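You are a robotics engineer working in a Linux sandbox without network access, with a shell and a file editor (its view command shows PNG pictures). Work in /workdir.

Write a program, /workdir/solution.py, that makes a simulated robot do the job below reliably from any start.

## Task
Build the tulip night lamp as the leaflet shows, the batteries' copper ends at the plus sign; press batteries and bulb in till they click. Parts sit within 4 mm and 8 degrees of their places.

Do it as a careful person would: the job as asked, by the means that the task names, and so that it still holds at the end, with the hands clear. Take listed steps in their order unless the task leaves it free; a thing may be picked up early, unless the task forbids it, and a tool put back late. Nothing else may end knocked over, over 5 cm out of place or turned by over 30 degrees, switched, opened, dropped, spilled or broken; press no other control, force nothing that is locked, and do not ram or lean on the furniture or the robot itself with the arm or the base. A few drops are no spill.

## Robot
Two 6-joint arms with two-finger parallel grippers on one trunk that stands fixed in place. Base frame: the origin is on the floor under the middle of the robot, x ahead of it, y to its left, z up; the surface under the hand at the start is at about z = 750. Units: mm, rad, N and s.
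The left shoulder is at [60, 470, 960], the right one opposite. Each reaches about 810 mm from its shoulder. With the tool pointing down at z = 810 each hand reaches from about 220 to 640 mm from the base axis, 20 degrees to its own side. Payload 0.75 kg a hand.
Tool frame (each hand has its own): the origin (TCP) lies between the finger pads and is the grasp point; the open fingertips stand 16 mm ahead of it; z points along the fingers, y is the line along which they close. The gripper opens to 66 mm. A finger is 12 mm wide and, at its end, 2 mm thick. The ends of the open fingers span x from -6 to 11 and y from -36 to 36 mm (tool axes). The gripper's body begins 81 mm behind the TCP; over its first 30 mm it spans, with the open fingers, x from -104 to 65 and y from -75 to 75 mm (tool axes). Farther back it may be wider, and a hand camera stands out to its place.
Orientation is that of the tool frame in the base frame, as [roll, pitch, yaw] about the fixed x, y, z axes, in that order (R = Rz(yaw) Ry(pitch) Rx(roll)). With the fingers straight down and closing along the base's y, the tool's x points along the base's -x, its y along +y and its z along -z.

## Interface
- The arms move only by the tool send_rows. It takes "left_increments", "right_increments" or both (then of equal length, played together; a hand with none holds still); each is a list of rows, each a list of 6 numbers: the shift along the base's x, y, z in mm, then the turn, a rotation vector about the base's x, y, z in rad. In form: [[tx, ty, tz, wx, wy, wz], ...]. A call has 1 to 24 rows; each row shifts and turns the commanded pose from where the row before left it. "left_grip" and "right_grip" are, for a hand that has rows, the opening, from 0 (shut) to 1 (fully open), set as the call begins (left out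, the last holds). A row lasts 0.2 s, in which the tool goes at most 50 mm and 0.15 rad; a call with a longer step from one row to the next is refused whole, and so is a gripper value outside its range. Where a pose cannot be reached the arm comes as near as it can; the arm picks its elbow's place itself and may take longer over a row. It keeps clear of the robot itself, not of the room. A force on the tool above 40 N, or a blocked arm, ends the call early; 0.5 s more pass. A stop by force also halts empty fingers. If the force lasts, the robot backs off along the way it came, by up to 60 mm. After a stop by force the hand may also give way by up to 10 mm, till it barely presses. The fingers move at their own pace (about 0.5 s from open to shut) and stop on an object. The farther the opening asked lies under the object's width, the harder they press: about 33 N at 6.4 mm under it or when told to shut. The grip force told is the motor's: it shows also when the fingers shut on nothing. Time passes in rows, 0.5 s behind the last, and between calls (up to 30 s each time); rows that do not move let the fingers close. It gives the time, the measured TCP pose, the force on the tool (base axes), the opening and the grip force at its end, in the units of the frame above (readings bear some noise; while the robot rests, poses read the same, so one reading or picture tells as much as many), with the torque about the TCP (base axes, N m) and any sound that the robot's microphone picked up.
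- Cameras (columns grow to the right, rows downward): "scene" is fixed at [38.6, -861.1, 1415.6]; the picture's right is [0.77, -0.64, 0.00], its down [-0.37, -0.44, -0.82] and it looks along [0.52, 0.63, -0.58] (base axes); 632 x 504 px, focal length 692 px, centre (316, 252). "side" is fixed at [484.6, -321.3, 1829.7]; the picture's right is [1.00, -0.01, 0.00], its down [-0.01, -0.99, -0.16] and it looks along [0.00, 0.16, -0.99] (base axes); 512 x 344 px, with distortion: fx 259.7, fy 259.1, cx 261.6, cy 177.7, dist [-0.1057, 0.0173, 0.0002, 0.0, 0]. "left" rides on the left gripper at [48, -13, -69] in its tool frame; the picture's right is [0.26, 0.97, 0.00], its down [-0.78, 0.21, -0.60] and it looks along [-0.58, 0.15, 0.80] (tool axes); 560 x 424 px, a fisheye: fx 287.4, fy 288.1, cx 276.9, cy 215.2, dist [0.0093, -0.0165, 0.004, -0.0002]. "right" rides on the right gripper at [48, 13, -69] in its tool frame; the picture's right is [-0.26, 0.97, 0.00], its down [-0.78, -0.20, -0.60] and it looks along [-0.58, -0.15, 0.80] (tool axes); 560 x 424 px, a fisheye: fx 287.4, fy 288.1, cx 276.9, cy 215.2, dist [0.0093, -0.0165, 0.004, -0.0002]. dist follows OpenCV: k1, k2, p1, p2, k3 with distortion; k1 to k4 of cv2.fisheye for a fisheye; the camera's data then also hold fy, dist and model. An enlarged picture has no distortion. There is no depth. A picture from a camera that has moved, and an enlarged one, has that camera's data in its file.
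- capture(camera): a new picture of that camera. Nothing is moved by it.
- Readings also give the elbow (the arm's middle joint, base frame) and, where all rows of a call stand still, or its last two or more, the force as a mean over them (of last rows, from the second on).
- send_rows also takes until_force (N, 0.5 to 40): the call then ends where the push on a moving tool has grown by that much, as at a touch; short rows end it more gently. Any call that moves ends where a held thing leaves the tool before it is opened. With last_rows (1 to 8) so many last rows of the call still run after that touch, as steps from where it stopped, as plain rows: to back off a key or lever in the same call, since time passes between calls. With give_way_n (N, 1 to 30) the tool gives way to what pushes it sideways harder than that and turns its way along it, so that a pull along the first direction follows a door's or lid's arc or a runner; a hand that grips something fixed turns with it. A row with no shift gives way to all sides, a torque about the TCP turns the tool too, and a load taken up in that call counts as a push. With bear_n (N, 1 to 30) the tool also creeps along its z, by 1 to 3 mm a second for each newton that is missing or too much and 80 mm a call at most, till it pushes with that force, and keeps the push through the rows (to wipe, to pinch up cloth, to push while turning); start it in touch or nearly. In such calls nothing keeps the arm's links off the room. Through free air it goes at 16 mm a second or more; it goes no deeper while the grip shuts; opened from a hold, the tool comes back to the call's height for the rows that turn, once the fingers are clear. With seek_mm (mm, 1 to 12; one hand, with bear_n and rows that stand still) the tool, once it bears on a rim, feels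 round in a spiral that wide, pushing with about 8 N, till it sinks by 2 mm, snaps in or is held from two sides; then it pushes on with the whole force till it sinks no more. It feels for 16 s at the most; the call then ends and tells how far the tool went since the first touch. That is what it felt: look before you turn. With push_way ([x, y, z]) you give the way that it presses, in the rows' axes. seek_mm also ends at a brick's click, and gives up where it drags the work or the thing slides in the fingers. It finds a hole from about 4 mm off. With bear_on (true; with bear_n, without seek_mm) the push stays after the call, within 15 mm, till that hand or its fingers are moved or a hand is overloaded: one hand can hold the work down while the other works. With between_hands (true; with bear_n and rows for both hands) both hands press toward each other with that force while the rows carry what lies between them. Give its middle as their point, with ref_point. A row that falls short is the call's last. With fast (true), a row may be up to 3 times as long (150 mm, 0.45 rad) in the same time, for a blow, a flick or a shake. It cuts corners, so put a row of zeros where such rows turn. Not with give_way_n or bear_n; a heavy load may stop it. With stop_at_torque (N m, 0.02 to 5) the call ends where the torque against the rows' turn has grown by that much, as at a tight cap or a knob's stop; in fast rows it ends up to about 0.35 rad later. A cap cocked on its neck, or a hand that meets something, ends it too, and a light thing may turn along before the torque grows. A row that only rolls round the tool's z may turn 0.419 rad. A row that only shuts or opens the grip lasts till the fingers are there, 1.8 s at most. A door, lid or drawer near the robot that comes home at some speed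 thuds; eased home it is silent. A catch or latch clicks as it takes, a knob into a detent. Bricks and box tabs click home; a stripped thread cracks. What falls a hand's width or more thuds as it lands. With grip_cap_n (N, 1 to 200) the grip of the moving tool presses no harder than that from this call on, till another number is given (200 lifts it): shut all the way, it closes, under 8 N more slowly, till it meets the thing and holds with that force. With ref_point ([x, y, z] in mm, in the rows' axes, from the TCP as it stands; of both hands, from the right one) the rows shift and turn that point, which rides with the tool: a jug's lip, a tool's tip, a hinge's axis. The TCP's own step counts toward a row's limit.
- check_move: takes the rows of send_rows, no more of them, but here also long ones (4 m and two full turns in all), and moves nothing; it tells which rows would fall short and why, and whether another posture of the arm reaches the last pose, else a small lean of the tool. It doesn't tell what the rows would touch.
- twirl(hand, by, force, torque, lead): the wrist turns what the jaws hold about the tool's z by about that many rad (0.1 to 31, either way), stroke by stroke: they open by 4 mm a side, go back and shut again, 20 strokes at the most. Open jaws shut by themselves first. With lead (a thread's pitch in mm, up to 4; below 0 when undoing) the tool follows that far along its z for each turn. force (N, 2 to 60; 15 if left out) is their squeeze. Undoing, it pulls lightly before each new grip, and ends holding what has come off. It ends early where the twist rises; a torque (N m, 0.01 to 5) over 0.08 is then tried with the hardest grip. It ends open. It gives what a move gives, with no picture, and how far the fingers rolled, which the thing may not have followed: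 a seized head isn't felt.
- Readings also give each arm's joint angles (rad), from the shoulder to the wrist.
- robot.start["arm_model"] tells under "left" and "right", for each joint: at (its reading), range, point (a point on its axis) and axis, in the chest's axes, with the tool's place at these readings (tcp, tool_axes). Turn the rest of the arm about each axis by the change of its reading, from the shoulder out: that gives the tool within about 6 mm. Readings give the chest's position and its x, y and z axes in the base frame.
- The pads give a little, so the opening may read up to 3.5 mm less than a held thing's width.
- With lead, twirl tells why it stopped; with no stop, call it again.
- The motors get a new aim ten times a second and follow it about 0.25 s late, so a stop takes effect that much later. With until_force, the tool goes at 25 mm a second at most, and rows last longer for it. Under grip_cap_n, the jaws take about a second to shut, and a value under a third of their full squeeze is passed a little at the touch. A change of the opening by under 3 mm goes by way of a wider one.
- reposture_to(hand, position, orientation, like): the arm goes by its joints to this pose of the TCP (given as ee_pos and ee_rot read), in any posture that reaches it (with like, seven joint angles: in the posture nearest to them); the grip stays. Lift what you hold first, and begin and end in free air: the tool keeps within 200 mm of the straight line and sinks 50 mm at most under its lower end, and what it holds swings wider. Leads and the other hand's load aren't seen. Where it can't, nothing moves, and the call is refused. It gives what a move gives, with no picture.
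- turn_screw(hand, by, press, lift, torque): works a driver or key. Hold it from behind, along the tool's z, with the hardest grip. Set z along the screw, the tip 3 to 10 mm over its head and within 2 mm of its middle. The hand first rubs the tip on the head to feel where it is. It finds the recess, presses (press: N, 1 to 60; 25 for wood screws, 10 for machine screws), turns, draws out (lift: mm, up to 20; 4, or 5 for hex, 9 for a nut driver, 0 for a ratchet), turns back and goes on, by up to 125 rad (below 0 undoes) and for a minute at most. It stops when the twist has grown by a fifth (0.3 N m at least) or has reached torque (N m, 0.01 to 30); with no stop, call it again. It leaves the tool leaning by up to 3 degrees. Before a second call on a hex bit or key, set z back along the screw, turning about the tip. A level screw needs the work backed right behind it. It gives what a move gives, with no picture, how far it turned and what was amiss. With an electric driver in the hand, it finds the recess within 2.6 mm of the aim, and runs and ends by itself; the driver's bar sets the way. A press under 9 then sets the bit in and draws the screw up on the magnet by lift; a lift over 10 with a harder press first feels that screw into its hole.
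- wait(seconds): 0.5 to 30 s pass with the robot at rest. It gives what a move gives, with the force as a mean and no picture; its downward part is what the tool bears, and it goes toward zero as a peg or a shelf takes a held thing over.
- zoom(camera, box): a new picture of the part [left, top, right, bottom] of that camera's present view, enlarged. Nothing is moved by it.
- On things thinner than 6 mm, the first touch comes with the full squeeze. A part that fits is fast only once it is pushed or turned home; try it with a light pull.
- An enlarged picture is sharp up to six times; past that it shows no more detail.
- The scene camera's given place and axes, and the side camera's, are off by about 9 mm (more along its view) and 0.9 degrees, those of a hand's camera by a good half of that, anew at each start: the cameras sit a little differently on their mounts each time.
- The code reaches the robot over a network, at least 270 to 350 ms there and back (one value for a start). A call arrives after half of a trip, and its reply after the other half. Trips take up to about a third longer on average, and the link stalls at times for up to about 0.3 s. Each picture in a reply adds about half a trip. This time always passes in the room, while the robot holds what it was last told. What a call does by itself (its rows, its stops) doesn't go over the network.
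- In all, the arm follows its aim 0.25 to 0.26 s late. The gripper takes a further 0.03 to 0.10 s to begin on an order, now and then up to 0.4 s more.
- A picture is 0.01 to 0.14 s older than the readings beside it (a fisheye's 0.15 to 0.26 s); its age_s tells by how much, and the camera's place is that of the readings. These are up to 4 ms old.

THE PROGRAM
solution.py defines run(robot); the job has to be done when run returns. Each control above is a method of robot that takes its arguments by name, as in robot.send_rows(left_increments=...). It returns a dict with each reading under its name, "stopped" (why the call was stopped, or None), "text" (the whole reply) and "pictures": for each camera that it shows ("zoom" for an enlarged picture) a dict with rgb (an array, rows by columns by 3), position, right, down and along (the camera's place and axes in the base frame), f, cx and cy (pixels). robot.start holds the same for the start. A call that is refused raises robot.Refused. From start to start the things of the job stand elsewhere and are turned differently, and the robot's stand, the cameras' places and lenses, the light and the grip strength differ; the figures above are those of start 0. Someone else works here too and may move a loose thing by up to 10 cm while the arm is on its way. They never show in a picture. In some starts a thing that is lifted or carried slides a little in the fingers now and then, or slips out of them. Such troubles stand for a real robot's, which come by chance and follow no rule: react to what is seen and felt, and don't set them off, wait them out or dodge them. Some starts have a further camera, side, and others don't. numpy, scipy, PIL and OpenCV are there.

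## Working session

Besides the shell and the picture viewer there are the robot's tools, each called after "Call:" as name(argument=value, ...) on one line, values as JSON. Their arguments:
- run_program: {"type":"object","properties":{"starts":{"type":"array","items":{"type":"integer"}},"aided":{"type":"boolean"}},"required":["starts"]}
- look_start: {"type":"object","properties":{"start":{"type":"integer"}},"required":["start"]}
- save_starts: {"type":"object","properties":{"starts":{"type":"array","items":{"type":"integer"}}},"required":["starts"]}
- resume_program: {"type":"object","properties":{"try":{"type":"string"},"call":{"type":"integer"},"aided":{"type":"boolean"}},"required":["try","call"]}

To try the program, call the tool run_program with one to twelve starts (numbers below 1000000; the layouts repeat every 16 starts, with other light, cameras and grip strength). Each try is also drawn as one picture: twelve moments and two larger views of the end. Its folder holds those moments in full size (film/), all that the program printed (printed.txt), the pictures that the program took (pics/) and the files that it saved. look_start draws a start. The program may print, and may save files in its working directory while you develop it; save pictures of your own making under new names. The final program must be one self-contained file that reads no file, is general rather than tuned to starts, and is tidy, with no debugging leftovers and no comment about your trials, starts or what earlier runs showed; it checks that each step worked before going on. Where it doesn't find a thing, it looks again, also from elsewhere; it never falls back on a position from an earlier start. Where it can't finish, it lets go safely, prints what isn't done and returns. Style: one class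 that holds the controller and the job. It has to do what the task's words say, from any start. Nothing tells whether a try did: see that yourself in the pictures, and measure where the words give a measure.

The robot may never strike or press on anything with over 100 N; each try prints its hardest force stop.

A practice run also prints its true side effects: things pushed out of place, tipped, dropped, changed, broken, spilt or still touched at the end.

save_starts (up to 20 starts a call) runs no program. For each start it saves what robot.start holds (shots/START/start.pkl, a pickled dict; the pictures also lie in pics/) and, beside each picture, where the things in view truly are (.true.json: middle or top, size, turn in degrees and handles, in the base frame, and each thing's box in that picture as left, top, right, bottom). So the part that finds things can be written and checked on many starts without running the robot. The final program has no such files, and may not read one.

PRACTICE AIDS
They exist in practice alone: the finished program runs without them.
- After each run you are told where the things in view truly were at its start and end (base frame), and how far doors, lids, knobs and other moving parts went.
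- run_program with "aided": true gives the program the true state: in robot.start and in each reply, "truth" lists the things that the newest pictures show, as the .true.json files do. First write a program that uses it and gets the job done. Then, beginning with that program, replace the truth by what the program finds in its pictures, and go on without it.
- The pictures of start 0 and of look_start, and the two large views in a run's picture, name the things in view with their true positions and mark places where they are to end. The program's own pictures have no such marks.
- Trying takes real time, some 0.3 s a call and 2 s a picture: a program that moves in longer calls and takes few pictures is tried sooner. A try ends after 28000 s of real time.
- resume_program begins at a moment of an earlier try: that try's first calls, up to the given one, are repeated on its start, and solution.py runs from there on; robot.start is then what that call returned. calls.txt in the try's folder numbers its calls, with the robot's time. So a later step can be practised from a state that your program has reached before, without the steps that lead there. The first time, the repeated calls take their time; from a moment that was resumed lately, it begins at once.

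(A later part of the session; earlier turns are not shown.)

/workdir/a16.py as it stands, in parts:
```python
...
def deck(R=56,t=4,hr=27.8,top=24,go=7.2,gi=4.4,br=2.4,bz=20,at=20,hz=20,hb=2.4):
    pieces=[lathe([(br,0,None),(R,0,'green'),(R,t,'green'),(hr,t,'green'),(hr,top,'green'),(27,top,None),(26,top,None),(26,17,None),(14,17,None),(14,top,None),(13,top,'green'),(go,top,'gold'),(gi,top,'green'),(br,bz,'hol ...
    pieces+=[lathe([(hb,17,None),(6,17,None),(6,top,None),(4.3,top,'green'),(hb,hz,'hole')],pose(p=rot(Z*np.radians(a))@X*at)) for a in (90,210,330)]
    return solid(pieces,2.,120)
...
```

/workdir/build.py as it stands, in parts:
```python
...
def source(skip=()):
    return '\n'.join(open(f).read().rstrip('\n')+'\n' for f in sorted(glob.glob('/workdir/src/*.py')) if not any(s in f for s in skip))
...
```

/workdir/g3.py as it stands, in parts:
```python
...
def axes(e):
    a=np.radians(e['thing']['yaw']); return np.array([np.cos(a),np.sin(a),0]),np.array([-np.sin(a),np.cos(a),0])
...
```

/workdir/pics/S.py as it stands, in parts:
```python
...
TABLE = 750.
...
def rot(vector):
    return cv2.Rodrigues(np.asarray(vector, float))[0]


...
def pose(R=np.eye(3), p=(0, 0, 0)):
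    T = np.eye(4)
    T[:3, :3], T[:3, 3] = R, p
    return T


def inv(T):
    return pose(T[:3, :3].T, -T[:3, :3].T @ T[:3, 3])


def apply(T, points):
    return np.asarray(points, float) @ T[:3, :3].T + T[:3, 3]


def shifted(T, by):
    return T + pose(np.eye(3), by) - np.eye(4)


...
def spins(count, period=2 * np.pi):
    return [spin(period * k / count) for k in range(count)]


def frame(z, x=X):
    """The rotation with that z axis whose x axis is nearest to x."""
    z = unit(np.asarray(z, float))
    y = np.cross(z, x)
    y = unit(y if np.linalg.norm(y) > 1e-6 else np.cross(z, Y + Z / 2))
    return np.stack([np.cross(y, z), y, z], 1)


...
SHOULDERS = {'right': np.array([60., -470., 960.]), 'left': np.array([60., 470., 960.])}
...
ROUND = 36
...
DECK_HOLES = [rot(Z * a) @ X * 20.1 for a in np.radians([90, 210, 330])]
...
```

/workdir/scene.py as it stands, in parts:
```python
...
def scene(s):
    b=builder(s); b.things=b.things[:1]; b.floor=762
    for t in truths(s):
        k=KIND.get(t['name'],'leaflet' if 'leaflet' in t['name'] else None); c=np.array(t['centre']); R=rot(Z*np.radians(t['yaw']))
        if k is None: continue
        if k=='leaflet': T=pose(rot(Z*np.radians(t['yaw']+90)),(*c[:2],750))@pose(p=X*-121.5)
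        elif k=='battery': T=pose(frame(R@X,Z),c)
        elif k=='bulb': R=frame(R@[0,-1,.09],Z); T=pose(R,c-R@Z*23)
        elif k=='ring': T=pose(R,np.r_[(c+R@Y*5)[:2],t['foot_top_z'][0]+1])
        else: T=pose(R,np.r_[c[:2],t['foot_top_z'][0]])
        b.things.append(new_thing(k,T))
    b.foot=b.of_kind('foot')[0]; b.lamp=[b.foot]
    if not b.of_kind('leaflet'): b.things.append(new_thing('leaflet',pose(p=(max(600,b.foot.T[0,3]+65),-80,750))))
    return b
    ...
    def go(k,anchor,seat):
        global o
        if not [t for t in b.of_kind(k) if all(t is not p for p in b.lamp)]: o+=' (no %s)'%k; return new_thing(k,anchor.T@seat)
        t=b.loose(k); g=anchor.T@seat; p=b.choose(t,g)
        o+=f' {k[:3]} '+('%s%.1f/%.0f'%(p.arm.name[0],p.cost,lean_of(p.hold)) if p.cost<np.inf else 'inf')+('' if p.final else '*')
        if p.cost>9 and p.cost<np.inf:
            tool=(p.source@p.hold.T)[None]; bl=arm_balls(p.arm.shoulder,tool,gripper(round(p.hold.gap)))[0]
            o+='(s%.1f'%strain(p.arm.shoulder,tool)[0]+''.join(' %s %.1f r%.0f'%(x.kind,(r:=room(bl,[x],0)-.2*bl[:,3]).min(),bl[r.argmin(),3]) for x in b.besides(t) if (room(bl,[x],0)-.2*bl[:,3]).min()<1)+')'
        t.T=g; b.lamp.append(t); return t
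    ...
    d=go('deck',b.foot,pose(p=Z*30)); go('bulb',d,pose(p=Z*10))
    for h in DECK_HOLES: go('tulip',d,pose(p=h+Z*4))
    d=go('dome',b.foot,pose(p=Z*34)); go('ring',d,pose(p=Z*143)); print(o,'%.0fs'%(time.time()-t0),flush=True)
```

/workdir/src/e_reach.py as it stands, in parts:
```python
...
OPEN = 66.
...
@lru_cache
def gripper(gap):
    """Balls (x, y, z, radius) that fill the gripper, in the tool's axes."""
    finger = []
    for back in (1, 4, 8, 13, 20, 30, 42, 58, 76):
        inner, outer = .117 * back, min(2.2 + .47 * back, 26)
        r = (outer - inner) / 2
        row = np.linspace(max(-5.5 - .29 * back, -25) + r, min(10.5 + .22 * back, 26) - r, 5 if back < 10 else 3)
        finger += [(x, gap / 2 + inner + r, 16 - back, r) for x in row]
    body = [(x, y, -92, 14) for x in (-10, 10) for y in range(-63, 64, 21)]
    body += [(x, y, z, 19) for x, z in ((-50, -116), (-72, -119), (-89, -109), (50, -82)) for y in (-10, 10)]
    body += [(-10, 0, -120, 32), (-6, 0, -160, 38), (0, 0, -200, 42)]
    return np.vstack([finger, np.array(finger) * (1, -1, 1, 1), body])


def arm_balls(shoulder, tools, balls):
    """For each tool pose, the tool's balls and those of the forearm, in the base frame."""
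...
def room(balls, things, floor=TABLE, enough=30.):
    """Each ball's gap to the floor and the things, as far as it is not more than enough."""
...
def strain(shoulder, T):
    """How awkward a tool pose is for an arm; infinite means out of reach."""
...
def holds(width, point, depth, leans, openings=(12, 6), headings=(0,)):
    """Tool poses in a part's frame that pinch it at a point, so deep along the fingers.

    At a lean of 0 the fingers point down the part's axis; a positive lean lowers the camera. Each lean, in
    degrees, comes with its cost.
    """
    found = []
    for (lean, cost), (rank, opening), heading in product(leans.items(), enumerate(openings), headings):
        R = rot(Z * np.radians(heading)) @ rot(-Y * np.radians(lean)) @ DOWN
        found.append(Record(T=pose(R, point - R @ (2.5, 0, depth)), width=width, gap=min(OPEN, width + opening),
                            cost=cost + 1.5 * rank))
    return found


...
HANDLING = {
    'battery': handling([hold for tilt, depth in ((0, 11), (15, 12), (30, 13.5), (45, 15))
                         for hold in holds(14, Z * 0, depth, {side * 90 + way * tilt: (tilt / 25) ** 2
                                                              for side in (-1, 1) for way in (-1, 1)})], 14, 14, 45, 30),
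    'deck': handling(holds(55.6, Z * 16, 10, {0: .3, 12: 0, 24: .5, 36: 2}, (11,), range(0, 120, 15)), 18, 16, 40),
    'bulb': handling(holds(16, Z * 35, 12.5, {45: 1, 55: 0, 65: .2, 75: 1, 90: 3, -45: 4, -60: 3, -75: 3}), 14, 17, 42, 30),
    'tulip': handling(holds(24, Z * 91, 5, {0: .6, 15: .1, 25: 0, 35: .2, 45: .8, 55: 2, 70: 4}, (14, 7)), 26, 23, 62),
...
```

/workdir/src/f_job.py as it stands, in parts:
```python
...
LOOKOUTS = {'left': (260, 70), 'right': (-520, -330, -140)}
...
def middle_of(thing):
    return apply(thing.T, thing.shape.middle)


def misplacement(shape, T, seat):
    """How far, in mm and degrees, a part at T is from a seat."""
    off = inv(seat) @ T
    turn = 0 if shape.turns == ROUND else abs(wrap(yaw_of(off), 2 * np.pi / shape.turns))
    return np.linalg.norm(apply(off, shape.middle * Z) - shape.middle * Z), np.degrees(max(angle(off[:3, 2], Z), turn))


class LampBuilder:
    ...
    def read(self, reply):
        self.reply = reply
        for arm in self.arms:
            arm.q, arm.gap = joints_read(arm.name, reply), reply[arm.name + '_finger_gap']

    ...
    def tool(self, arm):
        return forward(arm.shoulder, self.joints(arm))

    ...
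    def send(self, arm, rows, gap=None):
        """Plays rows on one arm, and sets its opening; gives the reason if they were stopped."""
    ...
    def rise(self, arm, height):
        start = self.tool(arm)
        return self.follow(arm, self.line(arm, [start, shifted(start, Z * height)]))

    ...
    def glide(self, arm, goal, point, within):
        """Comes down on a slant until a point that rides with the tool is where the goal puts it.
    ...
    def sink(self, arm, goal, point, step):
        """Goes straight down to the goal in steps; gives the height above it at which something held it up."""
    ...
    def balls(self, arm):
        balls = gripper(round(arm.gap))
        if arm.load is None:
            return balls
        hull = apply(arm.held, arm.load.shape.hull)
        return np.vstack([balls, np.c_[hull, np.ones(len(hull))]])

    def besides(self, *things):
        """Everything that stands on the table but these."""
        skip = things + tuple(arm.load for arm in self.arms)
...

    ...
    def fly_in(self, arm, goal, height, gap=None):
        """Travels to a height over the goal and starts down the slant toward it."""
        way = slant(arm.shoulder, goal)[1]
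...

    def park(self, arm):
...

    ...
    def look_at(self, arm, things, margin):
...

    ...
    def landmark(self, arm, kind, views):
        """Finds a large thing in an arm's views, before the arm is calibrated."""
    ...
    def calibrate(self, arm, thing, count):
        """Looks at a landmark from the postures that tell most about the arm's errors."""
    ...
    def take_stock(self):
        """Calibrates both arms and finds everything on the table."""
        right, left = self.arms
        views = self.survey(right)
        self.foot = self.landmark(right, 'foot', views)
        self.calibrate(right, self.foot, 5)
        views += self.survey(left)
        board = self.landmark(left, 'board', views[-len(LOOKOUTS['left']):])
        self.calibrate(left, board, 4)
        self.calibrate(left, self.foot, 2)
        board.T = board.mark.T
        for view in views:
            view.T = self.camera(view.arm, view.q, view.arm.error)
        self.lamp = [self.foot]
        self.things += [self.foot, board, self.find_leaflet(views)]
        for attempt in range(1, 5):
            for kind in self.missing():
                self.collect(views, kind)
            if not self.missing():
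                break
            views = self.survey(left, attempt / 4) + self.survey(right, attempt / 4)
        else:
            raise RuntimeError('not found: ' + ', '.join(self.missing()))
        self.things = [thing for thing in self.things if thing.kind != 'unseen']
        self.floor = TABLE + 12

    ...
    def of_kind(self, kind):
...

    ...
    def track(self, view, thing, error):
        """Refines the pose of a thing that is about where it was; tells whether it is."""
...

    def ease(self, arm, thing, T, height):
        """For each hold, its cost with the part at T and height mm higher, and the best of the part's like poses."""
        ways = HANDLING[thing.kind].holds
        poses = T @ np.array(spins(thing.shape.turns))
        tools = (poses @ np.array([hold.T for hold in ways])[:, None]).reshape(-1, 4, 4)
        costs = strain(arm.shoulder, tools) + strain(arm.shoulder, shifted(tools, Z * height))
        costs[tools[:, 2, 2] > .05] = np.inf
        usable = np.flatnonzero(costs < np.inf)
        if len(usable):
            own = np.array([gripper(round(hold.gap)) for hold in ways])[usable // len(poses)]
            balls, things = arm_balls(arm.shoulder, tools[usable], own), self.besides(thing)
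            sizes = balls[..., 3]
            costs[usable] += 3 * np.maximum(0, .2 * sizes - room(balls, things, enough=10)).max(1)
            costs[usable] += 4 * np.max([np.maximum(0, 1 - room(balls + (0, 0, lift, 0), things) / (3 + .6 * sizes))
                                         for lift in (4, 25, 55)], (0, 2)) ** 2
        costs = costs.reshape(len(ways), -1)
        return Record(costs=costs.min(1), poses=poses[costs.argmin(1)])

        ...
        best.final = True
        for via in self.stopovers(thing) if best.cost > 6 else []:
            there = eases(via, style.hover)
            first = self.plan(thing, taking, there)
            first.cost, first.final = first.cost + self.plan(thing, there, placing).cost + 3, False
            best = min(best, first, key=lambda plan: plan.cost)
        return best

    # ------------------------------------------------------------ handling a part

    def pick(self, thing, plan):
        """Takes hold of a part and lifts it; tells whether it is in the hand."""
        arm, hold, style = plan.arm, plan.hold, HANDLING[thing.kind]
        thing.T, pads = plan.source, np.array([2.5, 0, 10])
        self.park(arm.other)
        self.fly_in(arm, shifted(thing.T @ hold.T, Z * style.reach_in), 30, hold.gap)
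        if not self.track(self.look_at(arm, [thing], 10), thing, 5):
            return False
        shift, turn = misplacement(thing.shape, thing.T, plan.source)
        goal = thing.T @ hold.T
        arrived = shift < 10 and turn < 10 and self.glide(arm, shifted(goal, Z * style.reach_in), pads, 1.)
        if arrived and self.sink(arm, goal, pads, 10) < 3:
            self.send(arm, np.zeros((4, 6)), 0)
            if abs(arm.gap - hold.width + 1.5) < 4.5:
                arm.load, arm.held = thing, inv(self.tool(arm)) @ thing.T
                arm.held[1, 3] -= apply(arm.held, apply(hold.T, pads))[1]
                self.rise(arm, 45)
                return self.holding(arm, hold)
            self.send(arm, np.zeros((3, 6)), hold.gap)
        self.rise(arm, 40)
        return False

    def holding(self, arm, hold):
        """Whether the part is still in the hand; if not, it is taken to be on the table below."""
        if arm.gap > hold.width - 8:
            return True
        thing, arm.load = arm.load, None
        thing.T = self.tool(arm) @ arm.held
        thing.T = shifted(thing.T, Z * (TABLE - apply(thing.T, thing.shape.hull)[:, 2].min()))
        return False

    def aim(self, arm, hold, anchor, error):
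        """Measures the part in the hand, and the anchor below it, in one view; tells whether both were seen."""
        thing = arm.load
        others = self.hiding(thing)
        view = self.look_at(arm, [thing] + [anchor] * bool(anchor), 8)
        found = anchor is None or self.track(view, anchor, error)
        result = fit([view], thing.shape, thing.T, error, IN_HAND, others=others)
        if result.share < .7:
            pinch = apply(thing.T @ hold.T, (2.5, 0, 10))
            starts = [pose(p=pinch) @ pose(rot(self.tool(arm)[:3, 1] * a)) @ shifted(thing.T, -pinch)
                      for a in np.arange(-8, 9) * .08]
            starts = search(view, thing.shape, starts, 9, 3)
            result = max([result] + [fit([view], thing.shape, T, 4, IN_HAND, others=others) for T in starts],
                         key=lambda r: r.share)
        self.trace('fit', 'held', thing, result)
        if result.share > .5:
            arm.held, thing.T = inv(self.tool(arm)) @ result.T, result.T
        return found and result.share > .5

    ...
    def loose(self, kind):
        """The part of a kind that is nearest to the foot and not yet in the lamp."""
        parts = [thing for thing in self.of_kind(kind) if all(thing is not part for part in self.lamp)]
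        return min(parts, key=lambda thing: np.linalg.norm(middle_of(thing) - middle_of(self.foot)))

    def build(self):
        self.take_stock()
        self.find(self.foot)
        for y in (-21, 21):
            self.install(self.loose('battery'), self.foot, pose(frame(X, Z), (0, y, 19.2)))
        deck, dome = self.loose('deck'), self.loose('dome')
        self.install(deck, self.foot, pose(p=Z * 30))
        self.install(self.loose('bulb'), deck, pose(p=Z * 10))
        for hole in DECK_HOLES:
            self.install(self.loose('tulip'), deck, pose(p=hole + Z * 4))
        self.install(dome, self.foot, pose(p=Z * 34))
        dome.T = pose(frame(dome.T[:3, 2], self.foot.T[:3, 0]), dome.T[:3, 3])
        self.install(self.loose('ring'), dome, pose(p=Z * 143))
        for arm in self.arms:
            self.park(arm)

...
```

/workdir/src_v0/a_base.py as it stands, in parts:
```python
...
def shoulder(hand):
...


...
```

View /workdir/pics/m.png

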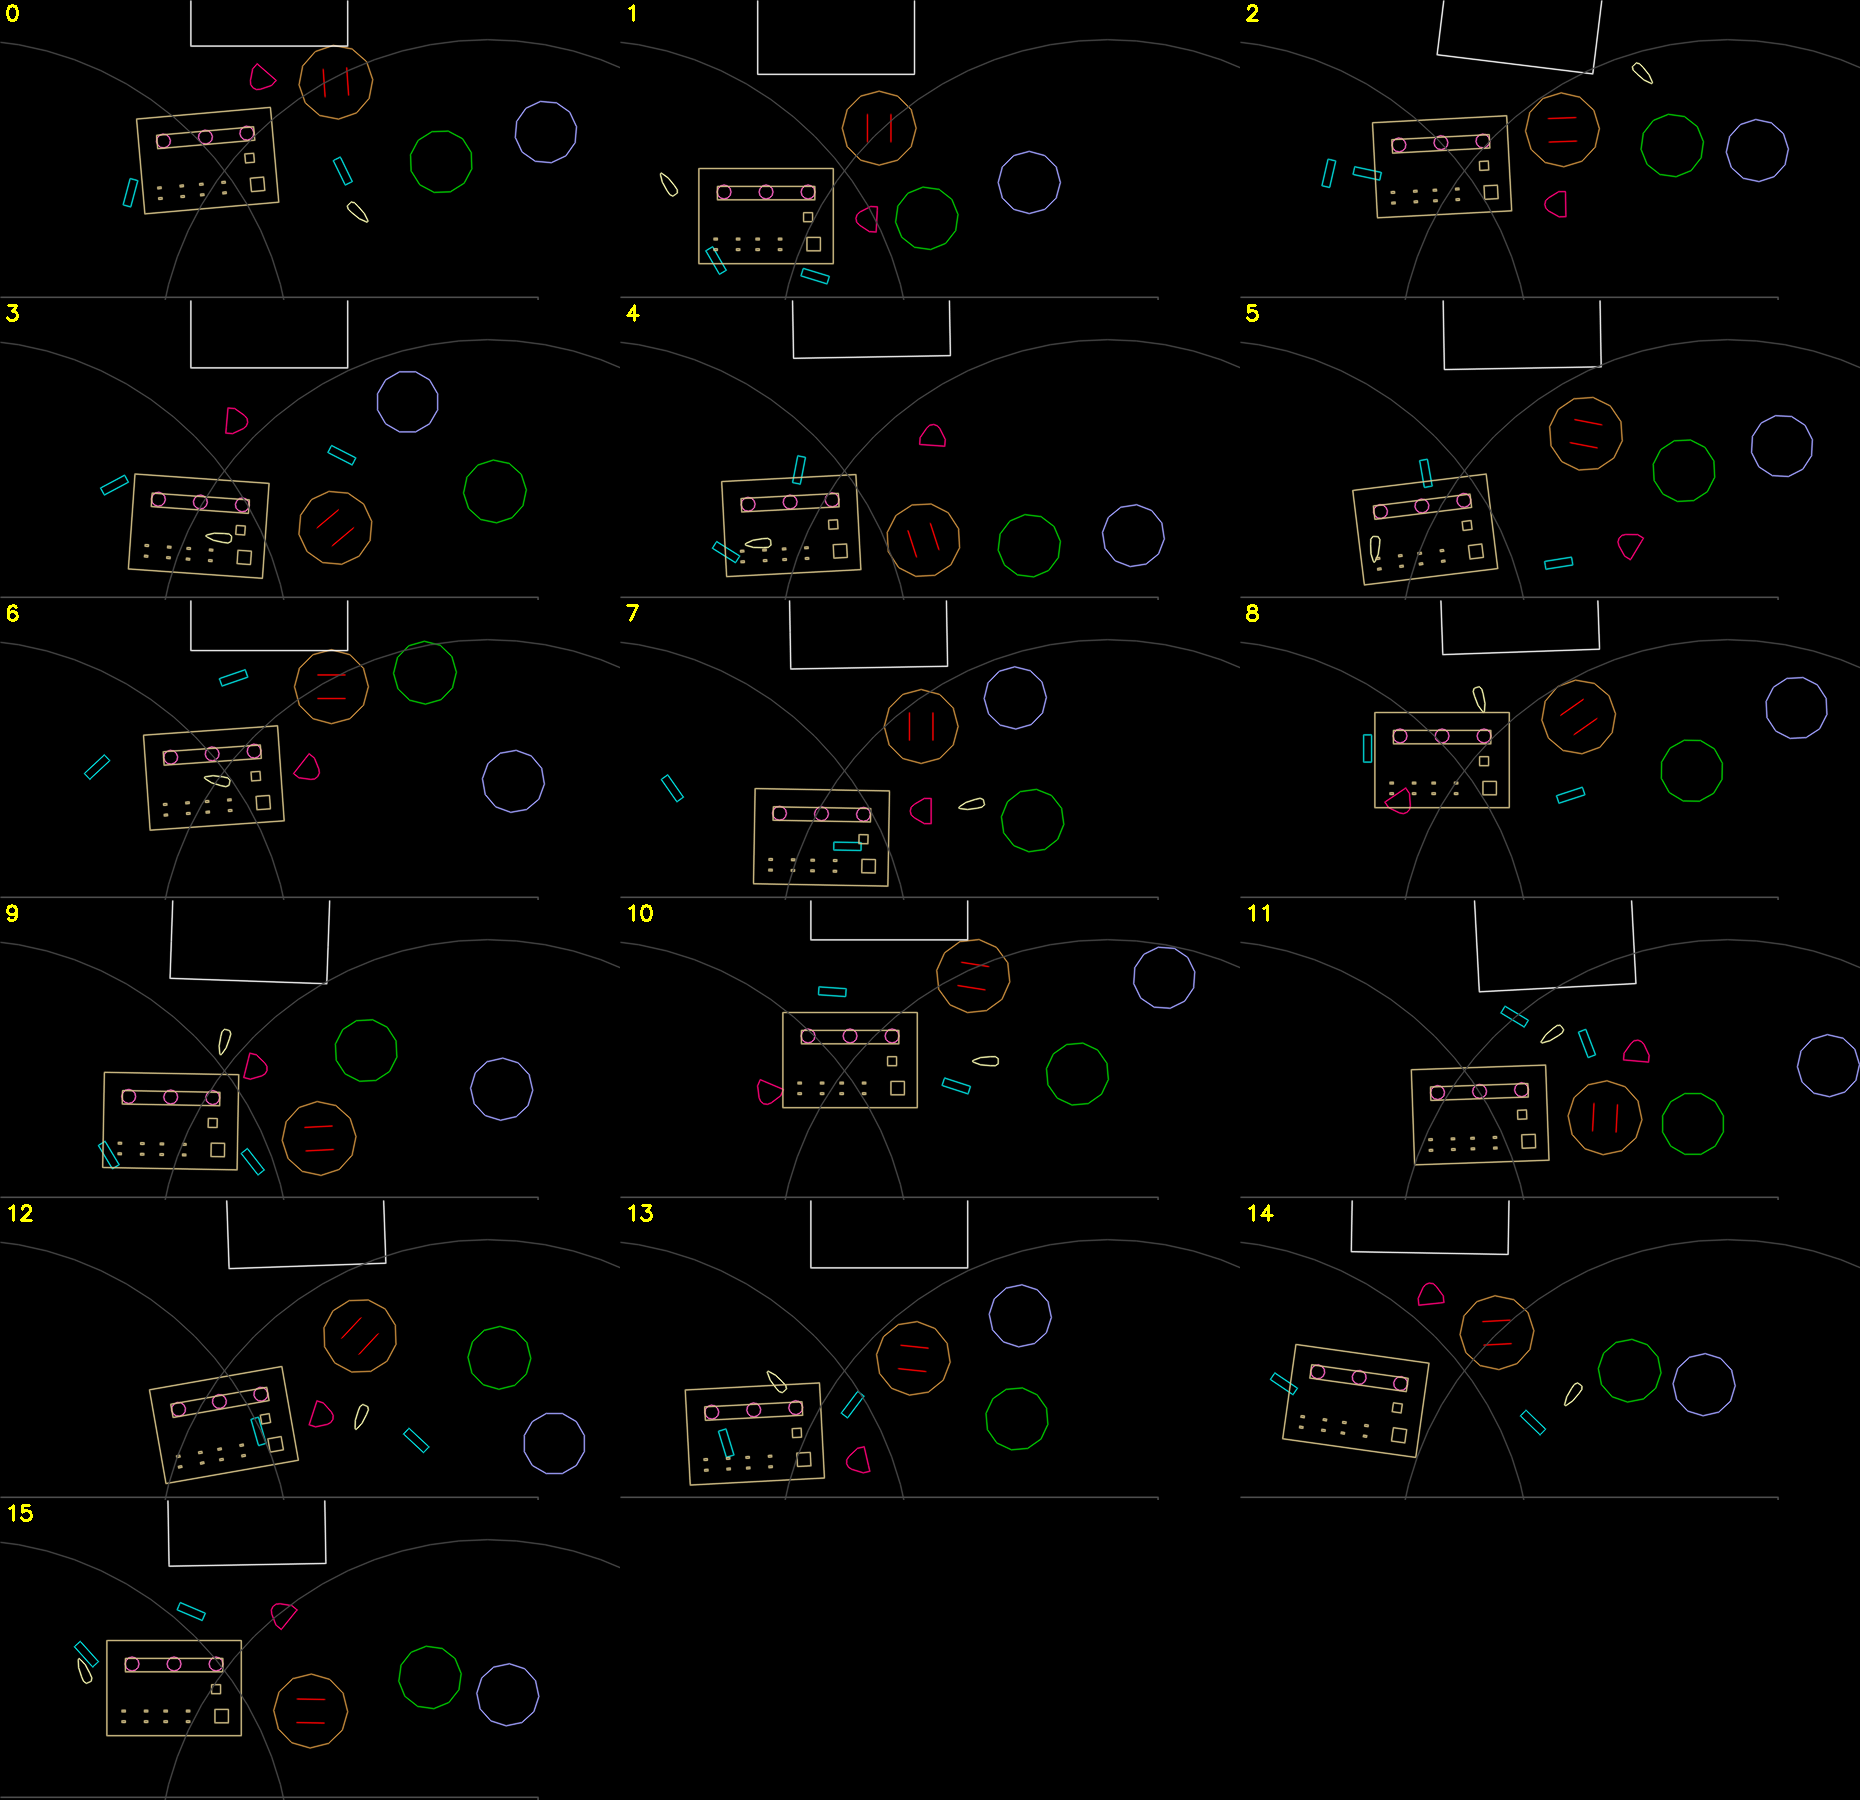

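```bash
cd /workdir && python3 - <<'EOF'
s=open('src/e_reach.py').read()
s=s.replace('''def gripper(gap):
    """Balls (x, y, z, radius) that fill the gripper, in the tool's axes."""''','''def gripper(hand, gap):
    """Balls (x, y, z, radius) that fill the gripper, in the tool's axes."""''')
s=s.replace('''((-50, -116), (-72, -119), (-89, -109), (50, -82)) for y in (-10, 10)]
''','''((-50, -116), (-72, -119), (-89, -109)) for y in (-10, 10)]
    body += [(x, 13 if hand == 'right' else -13, z, r) for x, z, r in ((51, -80, 16), (30, -87, 10))]
''')
s=s.replace("found.append(Record(T=pose(R, point - R @ (2.5, 0, depth)), width=width, gap=min(OPEN, width + opening),\n                            cost=cost + 1.5 * rank))",
"found.append(Record(T=pose(R, point - R @ (2.5, 0, depth)), point=point, width=width,\n                            gap=min(OPEN, width + opening), cost=cost + 1.5 * rank))")
s=s.replace("{45: 1, 55: 0, 65: .2, 75: 1, 90: 3, -45: 4, -60: 3, -75: 3}","{45: 1, 55: 0, 65: .2, 75: 1, 90: 1.5, 110: 1, 130: 2,\n                                                  -45: 4, -60: 3, -75: 2.5, -90: 1.5, -110: 1, -130: 2}")
open('src/e_reach.py','w').write(s)

s=open('src/f_job.py').read()
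s=s.replace("gripper(round(arm.gap))","gripper(arm.name, round(arm.gap))")
a=s.index("    def ease("); b=s.index("    # ------------------------------------------------------------ handling a part")
s=s[:a]+'''    def ease(self, thing, T, height, skew=0.):
        """For each arm and hold: its cost with the part at T and height mm above, the tool's pose and the opening.

        With a skew, the fingers come down askew around a lying part and turn it as they close.
        """
        ways, things = HANDLING[thing.kind].holds, self.besides(thing)
        if thing.shape.turns == ROUND:
            T = pose(frame(T[:3, 2], Z + .01 * X), T[:3, 3])
        poses = T @ pose(rot(X * skew), ways[0].point) @ pose(p=-ways[0].point) @ np.array(spins(thing.shape.turns))
        tools = (poses @ np.array([hold.T for hold in ways])[:, None]).reshape(-1, 4, 4)
        gaps = [min(OPEN, hold.gap + 32 * abs(np.tan(skew))) for hold in ways]
        found = []
        for arm in self.arms:
            costs = strain(arm.shoulder, tools) + strain(arm.shoulder, shifted(tools, Z * height)) + 8 * abs(skew)
            costs[(tools[:, 2, 2] > .05) | (abs(tools[:, 2, 1]) > .45)] = np.inf
            usable = np.flatnonzero(costs < np.inf)
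            if len(usable):
                own = np.array([gripper(arm.name, round(gap)) for gap in gaps])[usable // len(poses)]
                balls = arm_balls(arm.shoulder, tools[usable], own)
                sizes = balls[..., 3]
                costs[usable] += 3 * np.maximum(0, .2 * sizes - room(balls, things, enough=10)).max(1)
                costs[usable] += 4 * np.max([np.maximum(0, 1 - room(balls + (0, 0, lift, 0), things) / (3 + .6 * sizes))
                                             for lift in (4, 35)], (0, 2)) ** 2
            for hold, gap, row, options in zip(ways, gaps, costs.reshape(len(ways), -1), tools.reshape(len(ways), -1, 4, 4)):
                found.append(Record(arm=arm, hold=hold, gap=gap, cost=row.min(), tool=options[row.argmin()]))
        return found

    def stopovers(self, thing):
        """Poses in which a part could be laid down on free spots, of the table or the board, that both arms reach."""
        rest = thing.shape.rests[-1][0]
        rest = shifted(rest, -apply(rest, thing.shape.middle) * (1, 1, 0) - Z * apply(rest, thing.shape.hull)[:, 2].min())
        spots = np.array([(x, y, TABLE) for x, y in product(range(240, 560, 15), range(-300, 301, 15))], float)
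        spots[:, 2] += 8 * (abs(apply(inv(self.board.T), spots)[:, :2]) < (110, 75) - thing.shape.radius).all(1)
        around = spots[:, None] + np.array([turn[:3, 0] * r for turn in spins(12) for r in (10, 22, 34)]) + 3 * Z
        free = room(np.dstack([around, np.zeros(around.shape[:2])]), self.besides(thing), 0, 3).min(1) > 2
        tall = room(np.c_[spots + 95 * Z, np.zeros(len(spots))], self.besides(thing), 0, 110)
        far = np.max([np.linalg.norm(spots[:, :2] - shoulder[:2], axis=1) for shoulder in SHOULDERS.values()], 0)
        merit = np.where(free, .7 * tall - np.maximum(far, 560), -np.inf)
        for _ in range(4):
            spot = spots[merit.argmax()]
            merit[np.linalg.norm(spots - spot, axis=1) < 60] = -np.inf
            yield from (shifted(turn @ rest, spot) for turn in spins(6))

    def choose(self, thing, goal):
        """How to move a part next: straight to its goal, or first to a stopover if that is much easier."""
        style = HANDLING[thing.kind]

        def plan(taking, placing, final, extra=0.):
            a, b = min(zip(taking, placing), key=lambda pair: pair[0].cost + pair[1].cost + pair[0].hold.cost)
            return Record(arm=a.arm, hold=a.hold, gap=a.gap, cost=a.cost + b.cost + a.hold.cost + extra, final=final,
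                          grasp=inv(thing.T) @ a.tool, goal=b.tool @ inv(a.hold.T))

        taking, placing = self.ease(thing, thing.T, style.reach_in + 25), self.ease(thing, goal, style.hover)
        best = plan(taking, placing, True)
        if best.cost < 6:
            return best
        if min(way.cost for way in taking) > 5 and thing.shape.turns == ROUND and abs(thing.T[2, 2]) < .5:
            askew = [self.ease(thing, thing.T, style.reach_in + 25, skew) for skew in (-1, -.7, -.35, .35, .7, 1)]
            taking = [min(ways, key=lambda way: way.cost) for ways in zip(taking, *askew)]
        least = min(way.cost for way in taking) + min(way.cost + way.hold.cost for way in placing) + 3
        for via in self.stopovers(thing):
            if best.cost < least + 2:
                break
            there = self.ease(thing, via, style.hover)
            best = min(best, plan(taking, there, False, plan(there, placing, True).cost + 3), key=lambda p: p.cost)
        return best

'''+s[b:]
s=s.replace("""        board = self.landmark(left, 'board', views[-len(LOOKOUTS['left']):])
        self.calibrate(left, board, 4)""","""        self.board = self.landmark(left, 'board', views[-len(LOOKOUTS['left']):])
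        self.calibrate(left, self.board, 4)""").replace("        board.T = board.mark.T","        self.board.T = self.board.mark.T").replace("[self.foot, board, self.find","[self.foot, self.board, self.find")
a=s.index("        thing.T, pads = plan.source"); b=s.index("    def holding(")
s=s[:a]+'''        before, pads = thing.T, apply(inv(hold.T), hold.point)
        self.park(arm.other)
        self.fly_in(arm, shifted(thing.T @ plan.grasp, Z * style.reach_in), 30, plan.gap)
        if not self.track(self.look_at(arm, [thing], 10), thing, 5):
            return False
        shift, turn = misplacement(thing.shape, thing.T, before)
        goal = thing.T @ plan.grasp
        arrived = shift < 10 and turn < 10 and self.glide(arm, shifted(goal, Z * style.reach_in), pads, 1.)
        if arrived and self.sink(arm, goal, pads, 10) < 3:
            held = inv(self.tool(arm)) @ goal @ inv(hold.T)
            self.send(arm, np.zeros((4, 6)), 0)
            if abs(arm.gap - hold.width + 1.5) < 4.5:
                arm.load, arm.held = thing, shifted(held, -Y * apply(held, hold.point)[1])
                self.rise(arm, 45)
                return self.holding(arm, hold)
            self.send(arm, np.zeros((3, 6)), plan.gap)
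        self.rise(arm, 40)
        return False

'''+s[b:]
s=s.replace("pinch = apply(thing.T @ hold.T, (2.5, 0, 10))","pinch = apply(thing.T, hold.point)")
s=s.replace('''        """The part of a kind that is nearest to the foot and not yet in the lamp."""''','''        """The part of a kind that is farthest from the foot and not yet in the lamp."""''').replace("return min(parts, key=lambda thing: np.linalg.norm(middle_of(thing) - middle_of(self.foot)))","return max(parts, key=lambda thing: np.linalg.norm(middle_of(thing) - middle_of(self.foot)))")
s=s.replace("        for hole in DECK_HOLES:\n            self.install","        for hole in sorted(DECK_HOLES, key=lambda hole: -np.linalg.norm(apply(deck.T, hole) - SHOULDERS['right'])):\n            self.install")
open('src/f_job.py','w').write(s)

s=open('scene.py').read()
s=s.replace("tool=(p.source@p.hold.T)[None]; bl=arm_balls(p.arm.shoulder,tool,gripper(round(p.hold.gap)))[0]","tool=(t.T@p.grasp)[None]; bl=arm_balls(p.arm.shoulder,tool,gripper(p.arm.name,round(p.gap)))[0]")
s=s.replace("o+='(s%.1f'%strain","o+='(g%.0f s%.1f'%(p.gap,strain").replace("tool)[0]+''","tool)[0])+''")
s=s.replace("for h in DECK_HOLES:","for h in sorted(DECK_HOLES, key=lambda hole: -np.linalg.norm(apply(d.T, hole) - SHOULDERS['right'])):").replace("b.lamp=[b.foot]","b.lamp=[b.foot]; b.board=b.of_kind('board')[0]")
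open('scene.py','w').write(s)
EOF
sed -i 's/< (110, 75) - thing.shape.radius)/< np.array([110, 75]) - thing.shape.radius)/' src/f_job.py
export OMP_NUM_THREADS=1; (timeout 250 python3 scene.py 0 1 2 3 4 5 6 7 > /tmp/a.txt 2>&1 & timeout 250 python3 scene.py 8 9 10 11 12 13 14 15 > /tmp/b.txt 2>&1; wait); cat /tmp/a.txt /tmp/b.txt
```

```text
0: bat l5.9/90* bat r1.7/75 dec r0.1/12 bul r0.6/55 tul r2.5/45 tul r0.3/35 tul r0.2/25 dom r0.5/32 rin r96.2/30*(g49 s0.7 dome -20.2 r14) 4s
1: bat l6.2/90* bat r7.8/90 dec r0.2/12 bul l4.4/75 tul l1.6/45 tul l1.5/45 tul r0.1/25 dom r0.6/32 rin l5.0/15* 7s
2: bat l4.2/90* bat l4.3/90* dec r0.1/12 bul r3.6/90 tul r3.0/45 tul r0.4/35 tul r0.1/25 dom r0.0/22 rin r2.5/-0 3s
3: bat l9.1/-60*(g26 s1.7) bat r0.2/90 dec r0.3/12 bul r6.5/-90* tul r0.6/35 tul r0.3/25 tul r0.1/15 dom r0.0/22 rin r1.7/30 10s
4: bat l6.2/105* bat l8.0/-75* dec r0.3/-0 bul l8.1/75 tul l0.6/35 tul r0.6/35 tul r0.3/15 dom r0.1/22 rin r0.6/-0 10s
5: bat l4.9/-75* bat r0.5/-90 dec r0.2/12 bul l7.9/-90* tul r1.5/45 tul r0.1/25 tul r0.2/25 dom r0.0/22 rin r0.6/-0 7s
6: bat l5.5/90* bat l14.8/135*(g38 s2.4) dec r0.1/12 bul r6.5/75 tul r1.3/45 tul r0.1/25 tul r0.1/25 dom r0.5/32 rin r2.1/-15 8s
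7: bat l5.2/-90* bat r3.2/-90 dec r0.3/12 bul r0.9/55 tul r0.3/35 tul r0.0/25 tul r0.2/25 dom r0.0/22 rin r1.0/15 3s
8: bat l12.9/-90*(g20 s0.0 board -0.5 r1) bat r0.4/90 dec r0.2/12 bul r29.5/110*(g28 s0.8 tulip -4.9 r14) tul r4.4/55 tul r0.6/35 tul r0.0/25 dom r0.0/22 rin r1.9/30 10s
9: bat l6.1/-75* bat r0.9/-90 dec r0.1/12 bul r7.4/90 tul l1.6/45 tul r0.6/35 tul r0.1/15 dom r0.0/22 rin r0.6/15 6s
10: bat l18.8/135*(g26 s2.2 tulip 0.8 r14) bat r1.7/90 dec r0.2/12 bul r0.9/55 tul r1.3/35 tul r0.1/25 tul r0.1/25 dom r0.4/32 rin l4.8/15* 5s
11: bat r1.4/105 bat r0.6/-90 dec r0.3/-0 bul r1.3/65 tul r0.1/25 tul r0.3/15 tul r0.1/15 dom r0.0/22 rin r0.1/-0 3s
12: bat r1.8/-90 bat r0.5/-90 dec r0.1/12 bul r1.0/65 tul r0.0/25 tul r0.1/25 tul r0.2/25 dom r0.0/22 rin r1.0/-0 3s
13: bat l4.8/-75* bat r0.5/-90 dec r0.3/-0 bul l6.0/110* tul l3.7/55 tul l1.6/45 tul r0.0/25 dom r0.0/22 rin r0.2/15 6s
14: bat l5.5/90* bat r1.4/-75 dec r0.2/12 bul r0.8/55 tul l1.6/45 tul l0.6/35 tul r0.8/35 dom r0.6/32 rin l9.8/30*(g49 s1.8) 4s
15: bat l5.7/-90* bat l9.1/-60*(g38 s0.9) dec r0.2/12 bul l1.1/55 tul l1.5/45 tul r0.8/35 tul r0.2/25 dom r0.0/22 rin r0.9/15 5s
```

```bash
cd /workdir && ls && wc -l src/*.py && cat build.py && cat src/a_base.py
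```

```text
__pycache__
a1.py
a10.py
a11.py
a12.py
a13.py
a14.py
a15.py
a16.py
a17.py
a18.py
a19.py
a2.py
a20.py
a21.py
a22.py
a23.py
a3.py
a4.py
a5.py
a6.py
a7.py
a8.py
a9.py
build.py
dev.py
fit0.py
g1.py
g2.py
g3.py
g4.py
geo.py
kin.py
mont.py
pics
runs
scene.py
shots
solution.py
src
src_v0
start0
t1.py
tools_list.py
vis0.py
x1.py
x2.py
  159 src/a_base.py
  130 src/b_solid.py
  117 src/c_parts.py
  280 src/d_vision.py
  143 src/e_reach.py
  680 src/f_job.py
 1509 total
import glob,sys
def source(skip=()):
    return '\n'.join(open(f).read().rstrip('\n')+'\n' for f in sorted(glob.glob('/workdir/src/*.py')) if not any(s in f for s in skip))
def load():
    import types
    m=types.ModuleType('S'); src=source(); open('/workdir/pics/S.py','w').write(src); exec(compile(src,'/workdir/pics/S.py','exec'),m.__dict__); return m
if __name__=='__main__':
    src=source()
    if len(sys.argv)>1: src+='\n\n'+open(sys.argv[1]).read()
    open('/workdir/solution.py','w').write(src)
"""Builds the tulip night lamp: batteries, deck, bulb, tulips, dome and bow ring go onto the foot.

Each hand first calibrates its joints and camera on things of known shape. Every part is then found by
its colour, posed by fitting its outline, gripped, measured again in the hand and steered to its place.
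Lengths are in mm, angles in rad, and poses are 4 x 4 matrices in the base frame.
"""
from functools import lru_cache
from itertools import product
from types import SimpleNamespace as Record

import cv2
import numpy as np
from scipy.optimize import least_squares
from scipy.spatial import ConvexHull
from scipy.spatial.transform import Rotation

# ---------------------------------------------------------------- poses

X, Y, Z = np.eye(3)
DOWN = np.diag([-1., 1., -1.])
TABLE = 750.


def unit(v):
    return v / (np.linalg.norm(v, axis=-1, keepdims=True) + 1e-12)


def rot(vector):
    return cv2.Rodrigues(np.asarray(vector, float))[0]


def rotvec(R):
    return Rotation.from_matrix(R).as_rotvec()


def pose(R=np.eye(3), p=(0, 0, 0)):
    T = np.eye(4)
    T[:3, :3], T[:3, 3] = R, p
    return T


def inv(T):
    return pose(T[:3, :3].T, -T[:3, :3].T @ T[:3, 3])


def apply(T, points):
    return np.asarray(points, float) @ T[:3, :3].T + T[:3, 3]


def shifted(T, by):
    return T + pose(np.eye(3), by) - np.eye(4)


def twist(x):
    """The pose of six numbers: a shift and a rotation vector."""
    return pose(rot(x[3:]), x[:3])


def untwist(T):
    return np.r_[T[:3, 3], rotvec(T[:3, :3])]


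def step_between(A, B):
    """The shift and the turn, in the base's axes, that take one pose to the other."""
    return np.r_[B[:3, 3] - A[:3, 3], rotvec(B[:3, :3] @ A[:3, :3].T)]


def between(A, B, share):
    step = step_between(A, B) * share
    return pose(rot(step[3:]) @ A[:3, :3], A[:3, 3] + step[:3])


def spin(by):
    return pose(rot(Z * by))


def spins(count, period=2 * np.pi):
    return [spin(period * k / count) for k in range(count)]


def frame(z, x=X):
    """The rotation with that z axis whose x axis is nearest to x."""
    z = unit(np.asarray(z, float))
    y = np.cross(z, x)
    y = unit(y if np.linalg.norm(y) > 1e-6 else np.cross(z, Y + Z / 2))
    return np.stack([np.cross(y, z), y, z], 1)


def angle(a, b):
    return np.arccos(np.clip(unit(a) @ unit(b), -1, 1))


def yaw_of(T):
    return np.arctan2(T[1, 0], T[0, 0])


def wrap(a, period=2 * np.pi):
    return (a + period / 2) % period - period / 2


# ---------------------------------------------------------------- the arms

SHOULDERS = {'right': np.array([60., -470., 960.]), 'left': np.array([60., 470., 960.])}
JOINT_SIGNS = {'right': np.ones(6), 'left': np.array([-1, 1, 1, -1, 1, -1])}
UPPER_ARM, FOREARM, HAND = np.array([59.55, 0., 300.]), 300., 199.7
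FLANGE = np.array([[0., 0., 1.], [0., 1., 0.], [-1., 0., 0.]])
LOWEST = np.array([-1.9, -1.2, .3, -2.7, .2, -2.95])
HIGHEST = np.array([1.9, 1.15, 2.85, 2.7, 2.1, 2.95])
STIFFNESS = np.array([150, 270, 220, 45, 135, 45]) * 1000.


def chain(shoulder, q):
    """The tool's pose at the joint angles q, with each joint's axis and a point on it."""
    waist = rot(Z * q[0])
    elbow = shoulder + waist @ rot(Y * q[1]) @ UPPER_ARM
    forearm = waist @ rot(Y * (q[1] + q[2] - np.pi / 2))
    wrist = elbow + forearm[:, 0] * FOREARM
    rolled = forearm @ rot(X * q[3])
    flange = rolled @ rot(Y * q[4]) @ rot(X * q[5])
    axes = np.array([Z, waist[:, 1], waist[:, 1], forearm[:, 0], rolled[:, 1], flange[:, 0]])
    points = np.array([shoulder, shoulder, elbow, wrist, wrist, wrist])
    return pose(flange @ FLANGE, wrist + flange[:, 0] * HAND), axes, points


def forward(shoulder, q):
    return chain(shoulder, q)[0]


def jacobian(shoulder, q, point=None):
    """How a point that rides with the tool, and the tool's axes, move with each joint."""
    T, axes, points = chain(shoulder, q)
    return np.vstack([np.cross(axes, (T[:3, 3] if point is None else point) - points).T, axes.T])


def inverse(shoulder, T):
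    """The joint angles for a tool pose, or for many, elbow up; a pose out of reach gives a stretched arm."""
    x, y, z = np.moveaxis(T[..., :3, 3] - HAND * T[..., :3, 2] - shoulder, -1, 0)
    upper = np.linalg.norm(UPPER_ARM)
    d = np.clip(np.sqrt(x * x + y * y + z * z), 30, upper + FOREARM - .01)
    rise = np.arctan2(z, np.hypot(x, y))
    at_shoulder = np.arccos((upper ** 2 + d * d - FOREARM ** 2) / (2 * upper * d))
    at_wrist = np.arccos((FOREARM ** 2 + d * d - upper ** 2) / (2 * FOREARM * d))
    q0 = np.arctan2(y, x)
    q1 = np.pi / 2 - rise - at_shoulder - np.arctan2(UPPER_ARM[0], UPPER_ARM[2])
    q2 = np.pi / 2 - q1 - rise + at_wrist
    forearm = Rotation.from_euler('ZY', np.stack([q0, at_wrist - rise], -1)).as_matrix()
    M = np.swapaxes(forearm, -1, -2) @ T[..., :3, :3] @ FLANGE.T
    return np.stack([q0, q1, q2, np.arctan2(M[..., 1, 0], -M[..., 2, 0]), np.arccos(np.clip(M[..., 0, 0], -1, 1)),
                     np.arctan2(M[..., 0, 1], M[..., 0, 2])], -1)


def joints_read(hand, reply):
    """The joint angles that best agree with both the coarse joint readings and the finer pose reading."""
    q = np.delete(reply[hand + '_joint angles'], 2) * JOINT_SIGNS[hand]
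    told = pose(Rotation.from_euler('xyz', reply[hand + '_ee_rot']).as_matrix(), reply[hand + '_ee_pos'])
    weights = 1 / np.array([.12, .12, .12, .002, .002, .002])
    system = np.vstack([jacobian(SHOULDERS[hand], q) * weights[:, None], np.eye(6) / .00053])
    miss = step_between(forward(SHOULDERS[hand], q), told)
    return q + np.linalg.lstsq(system, np.r_[miss * weights, np.zeros(6)], rcond=None)[0]
```

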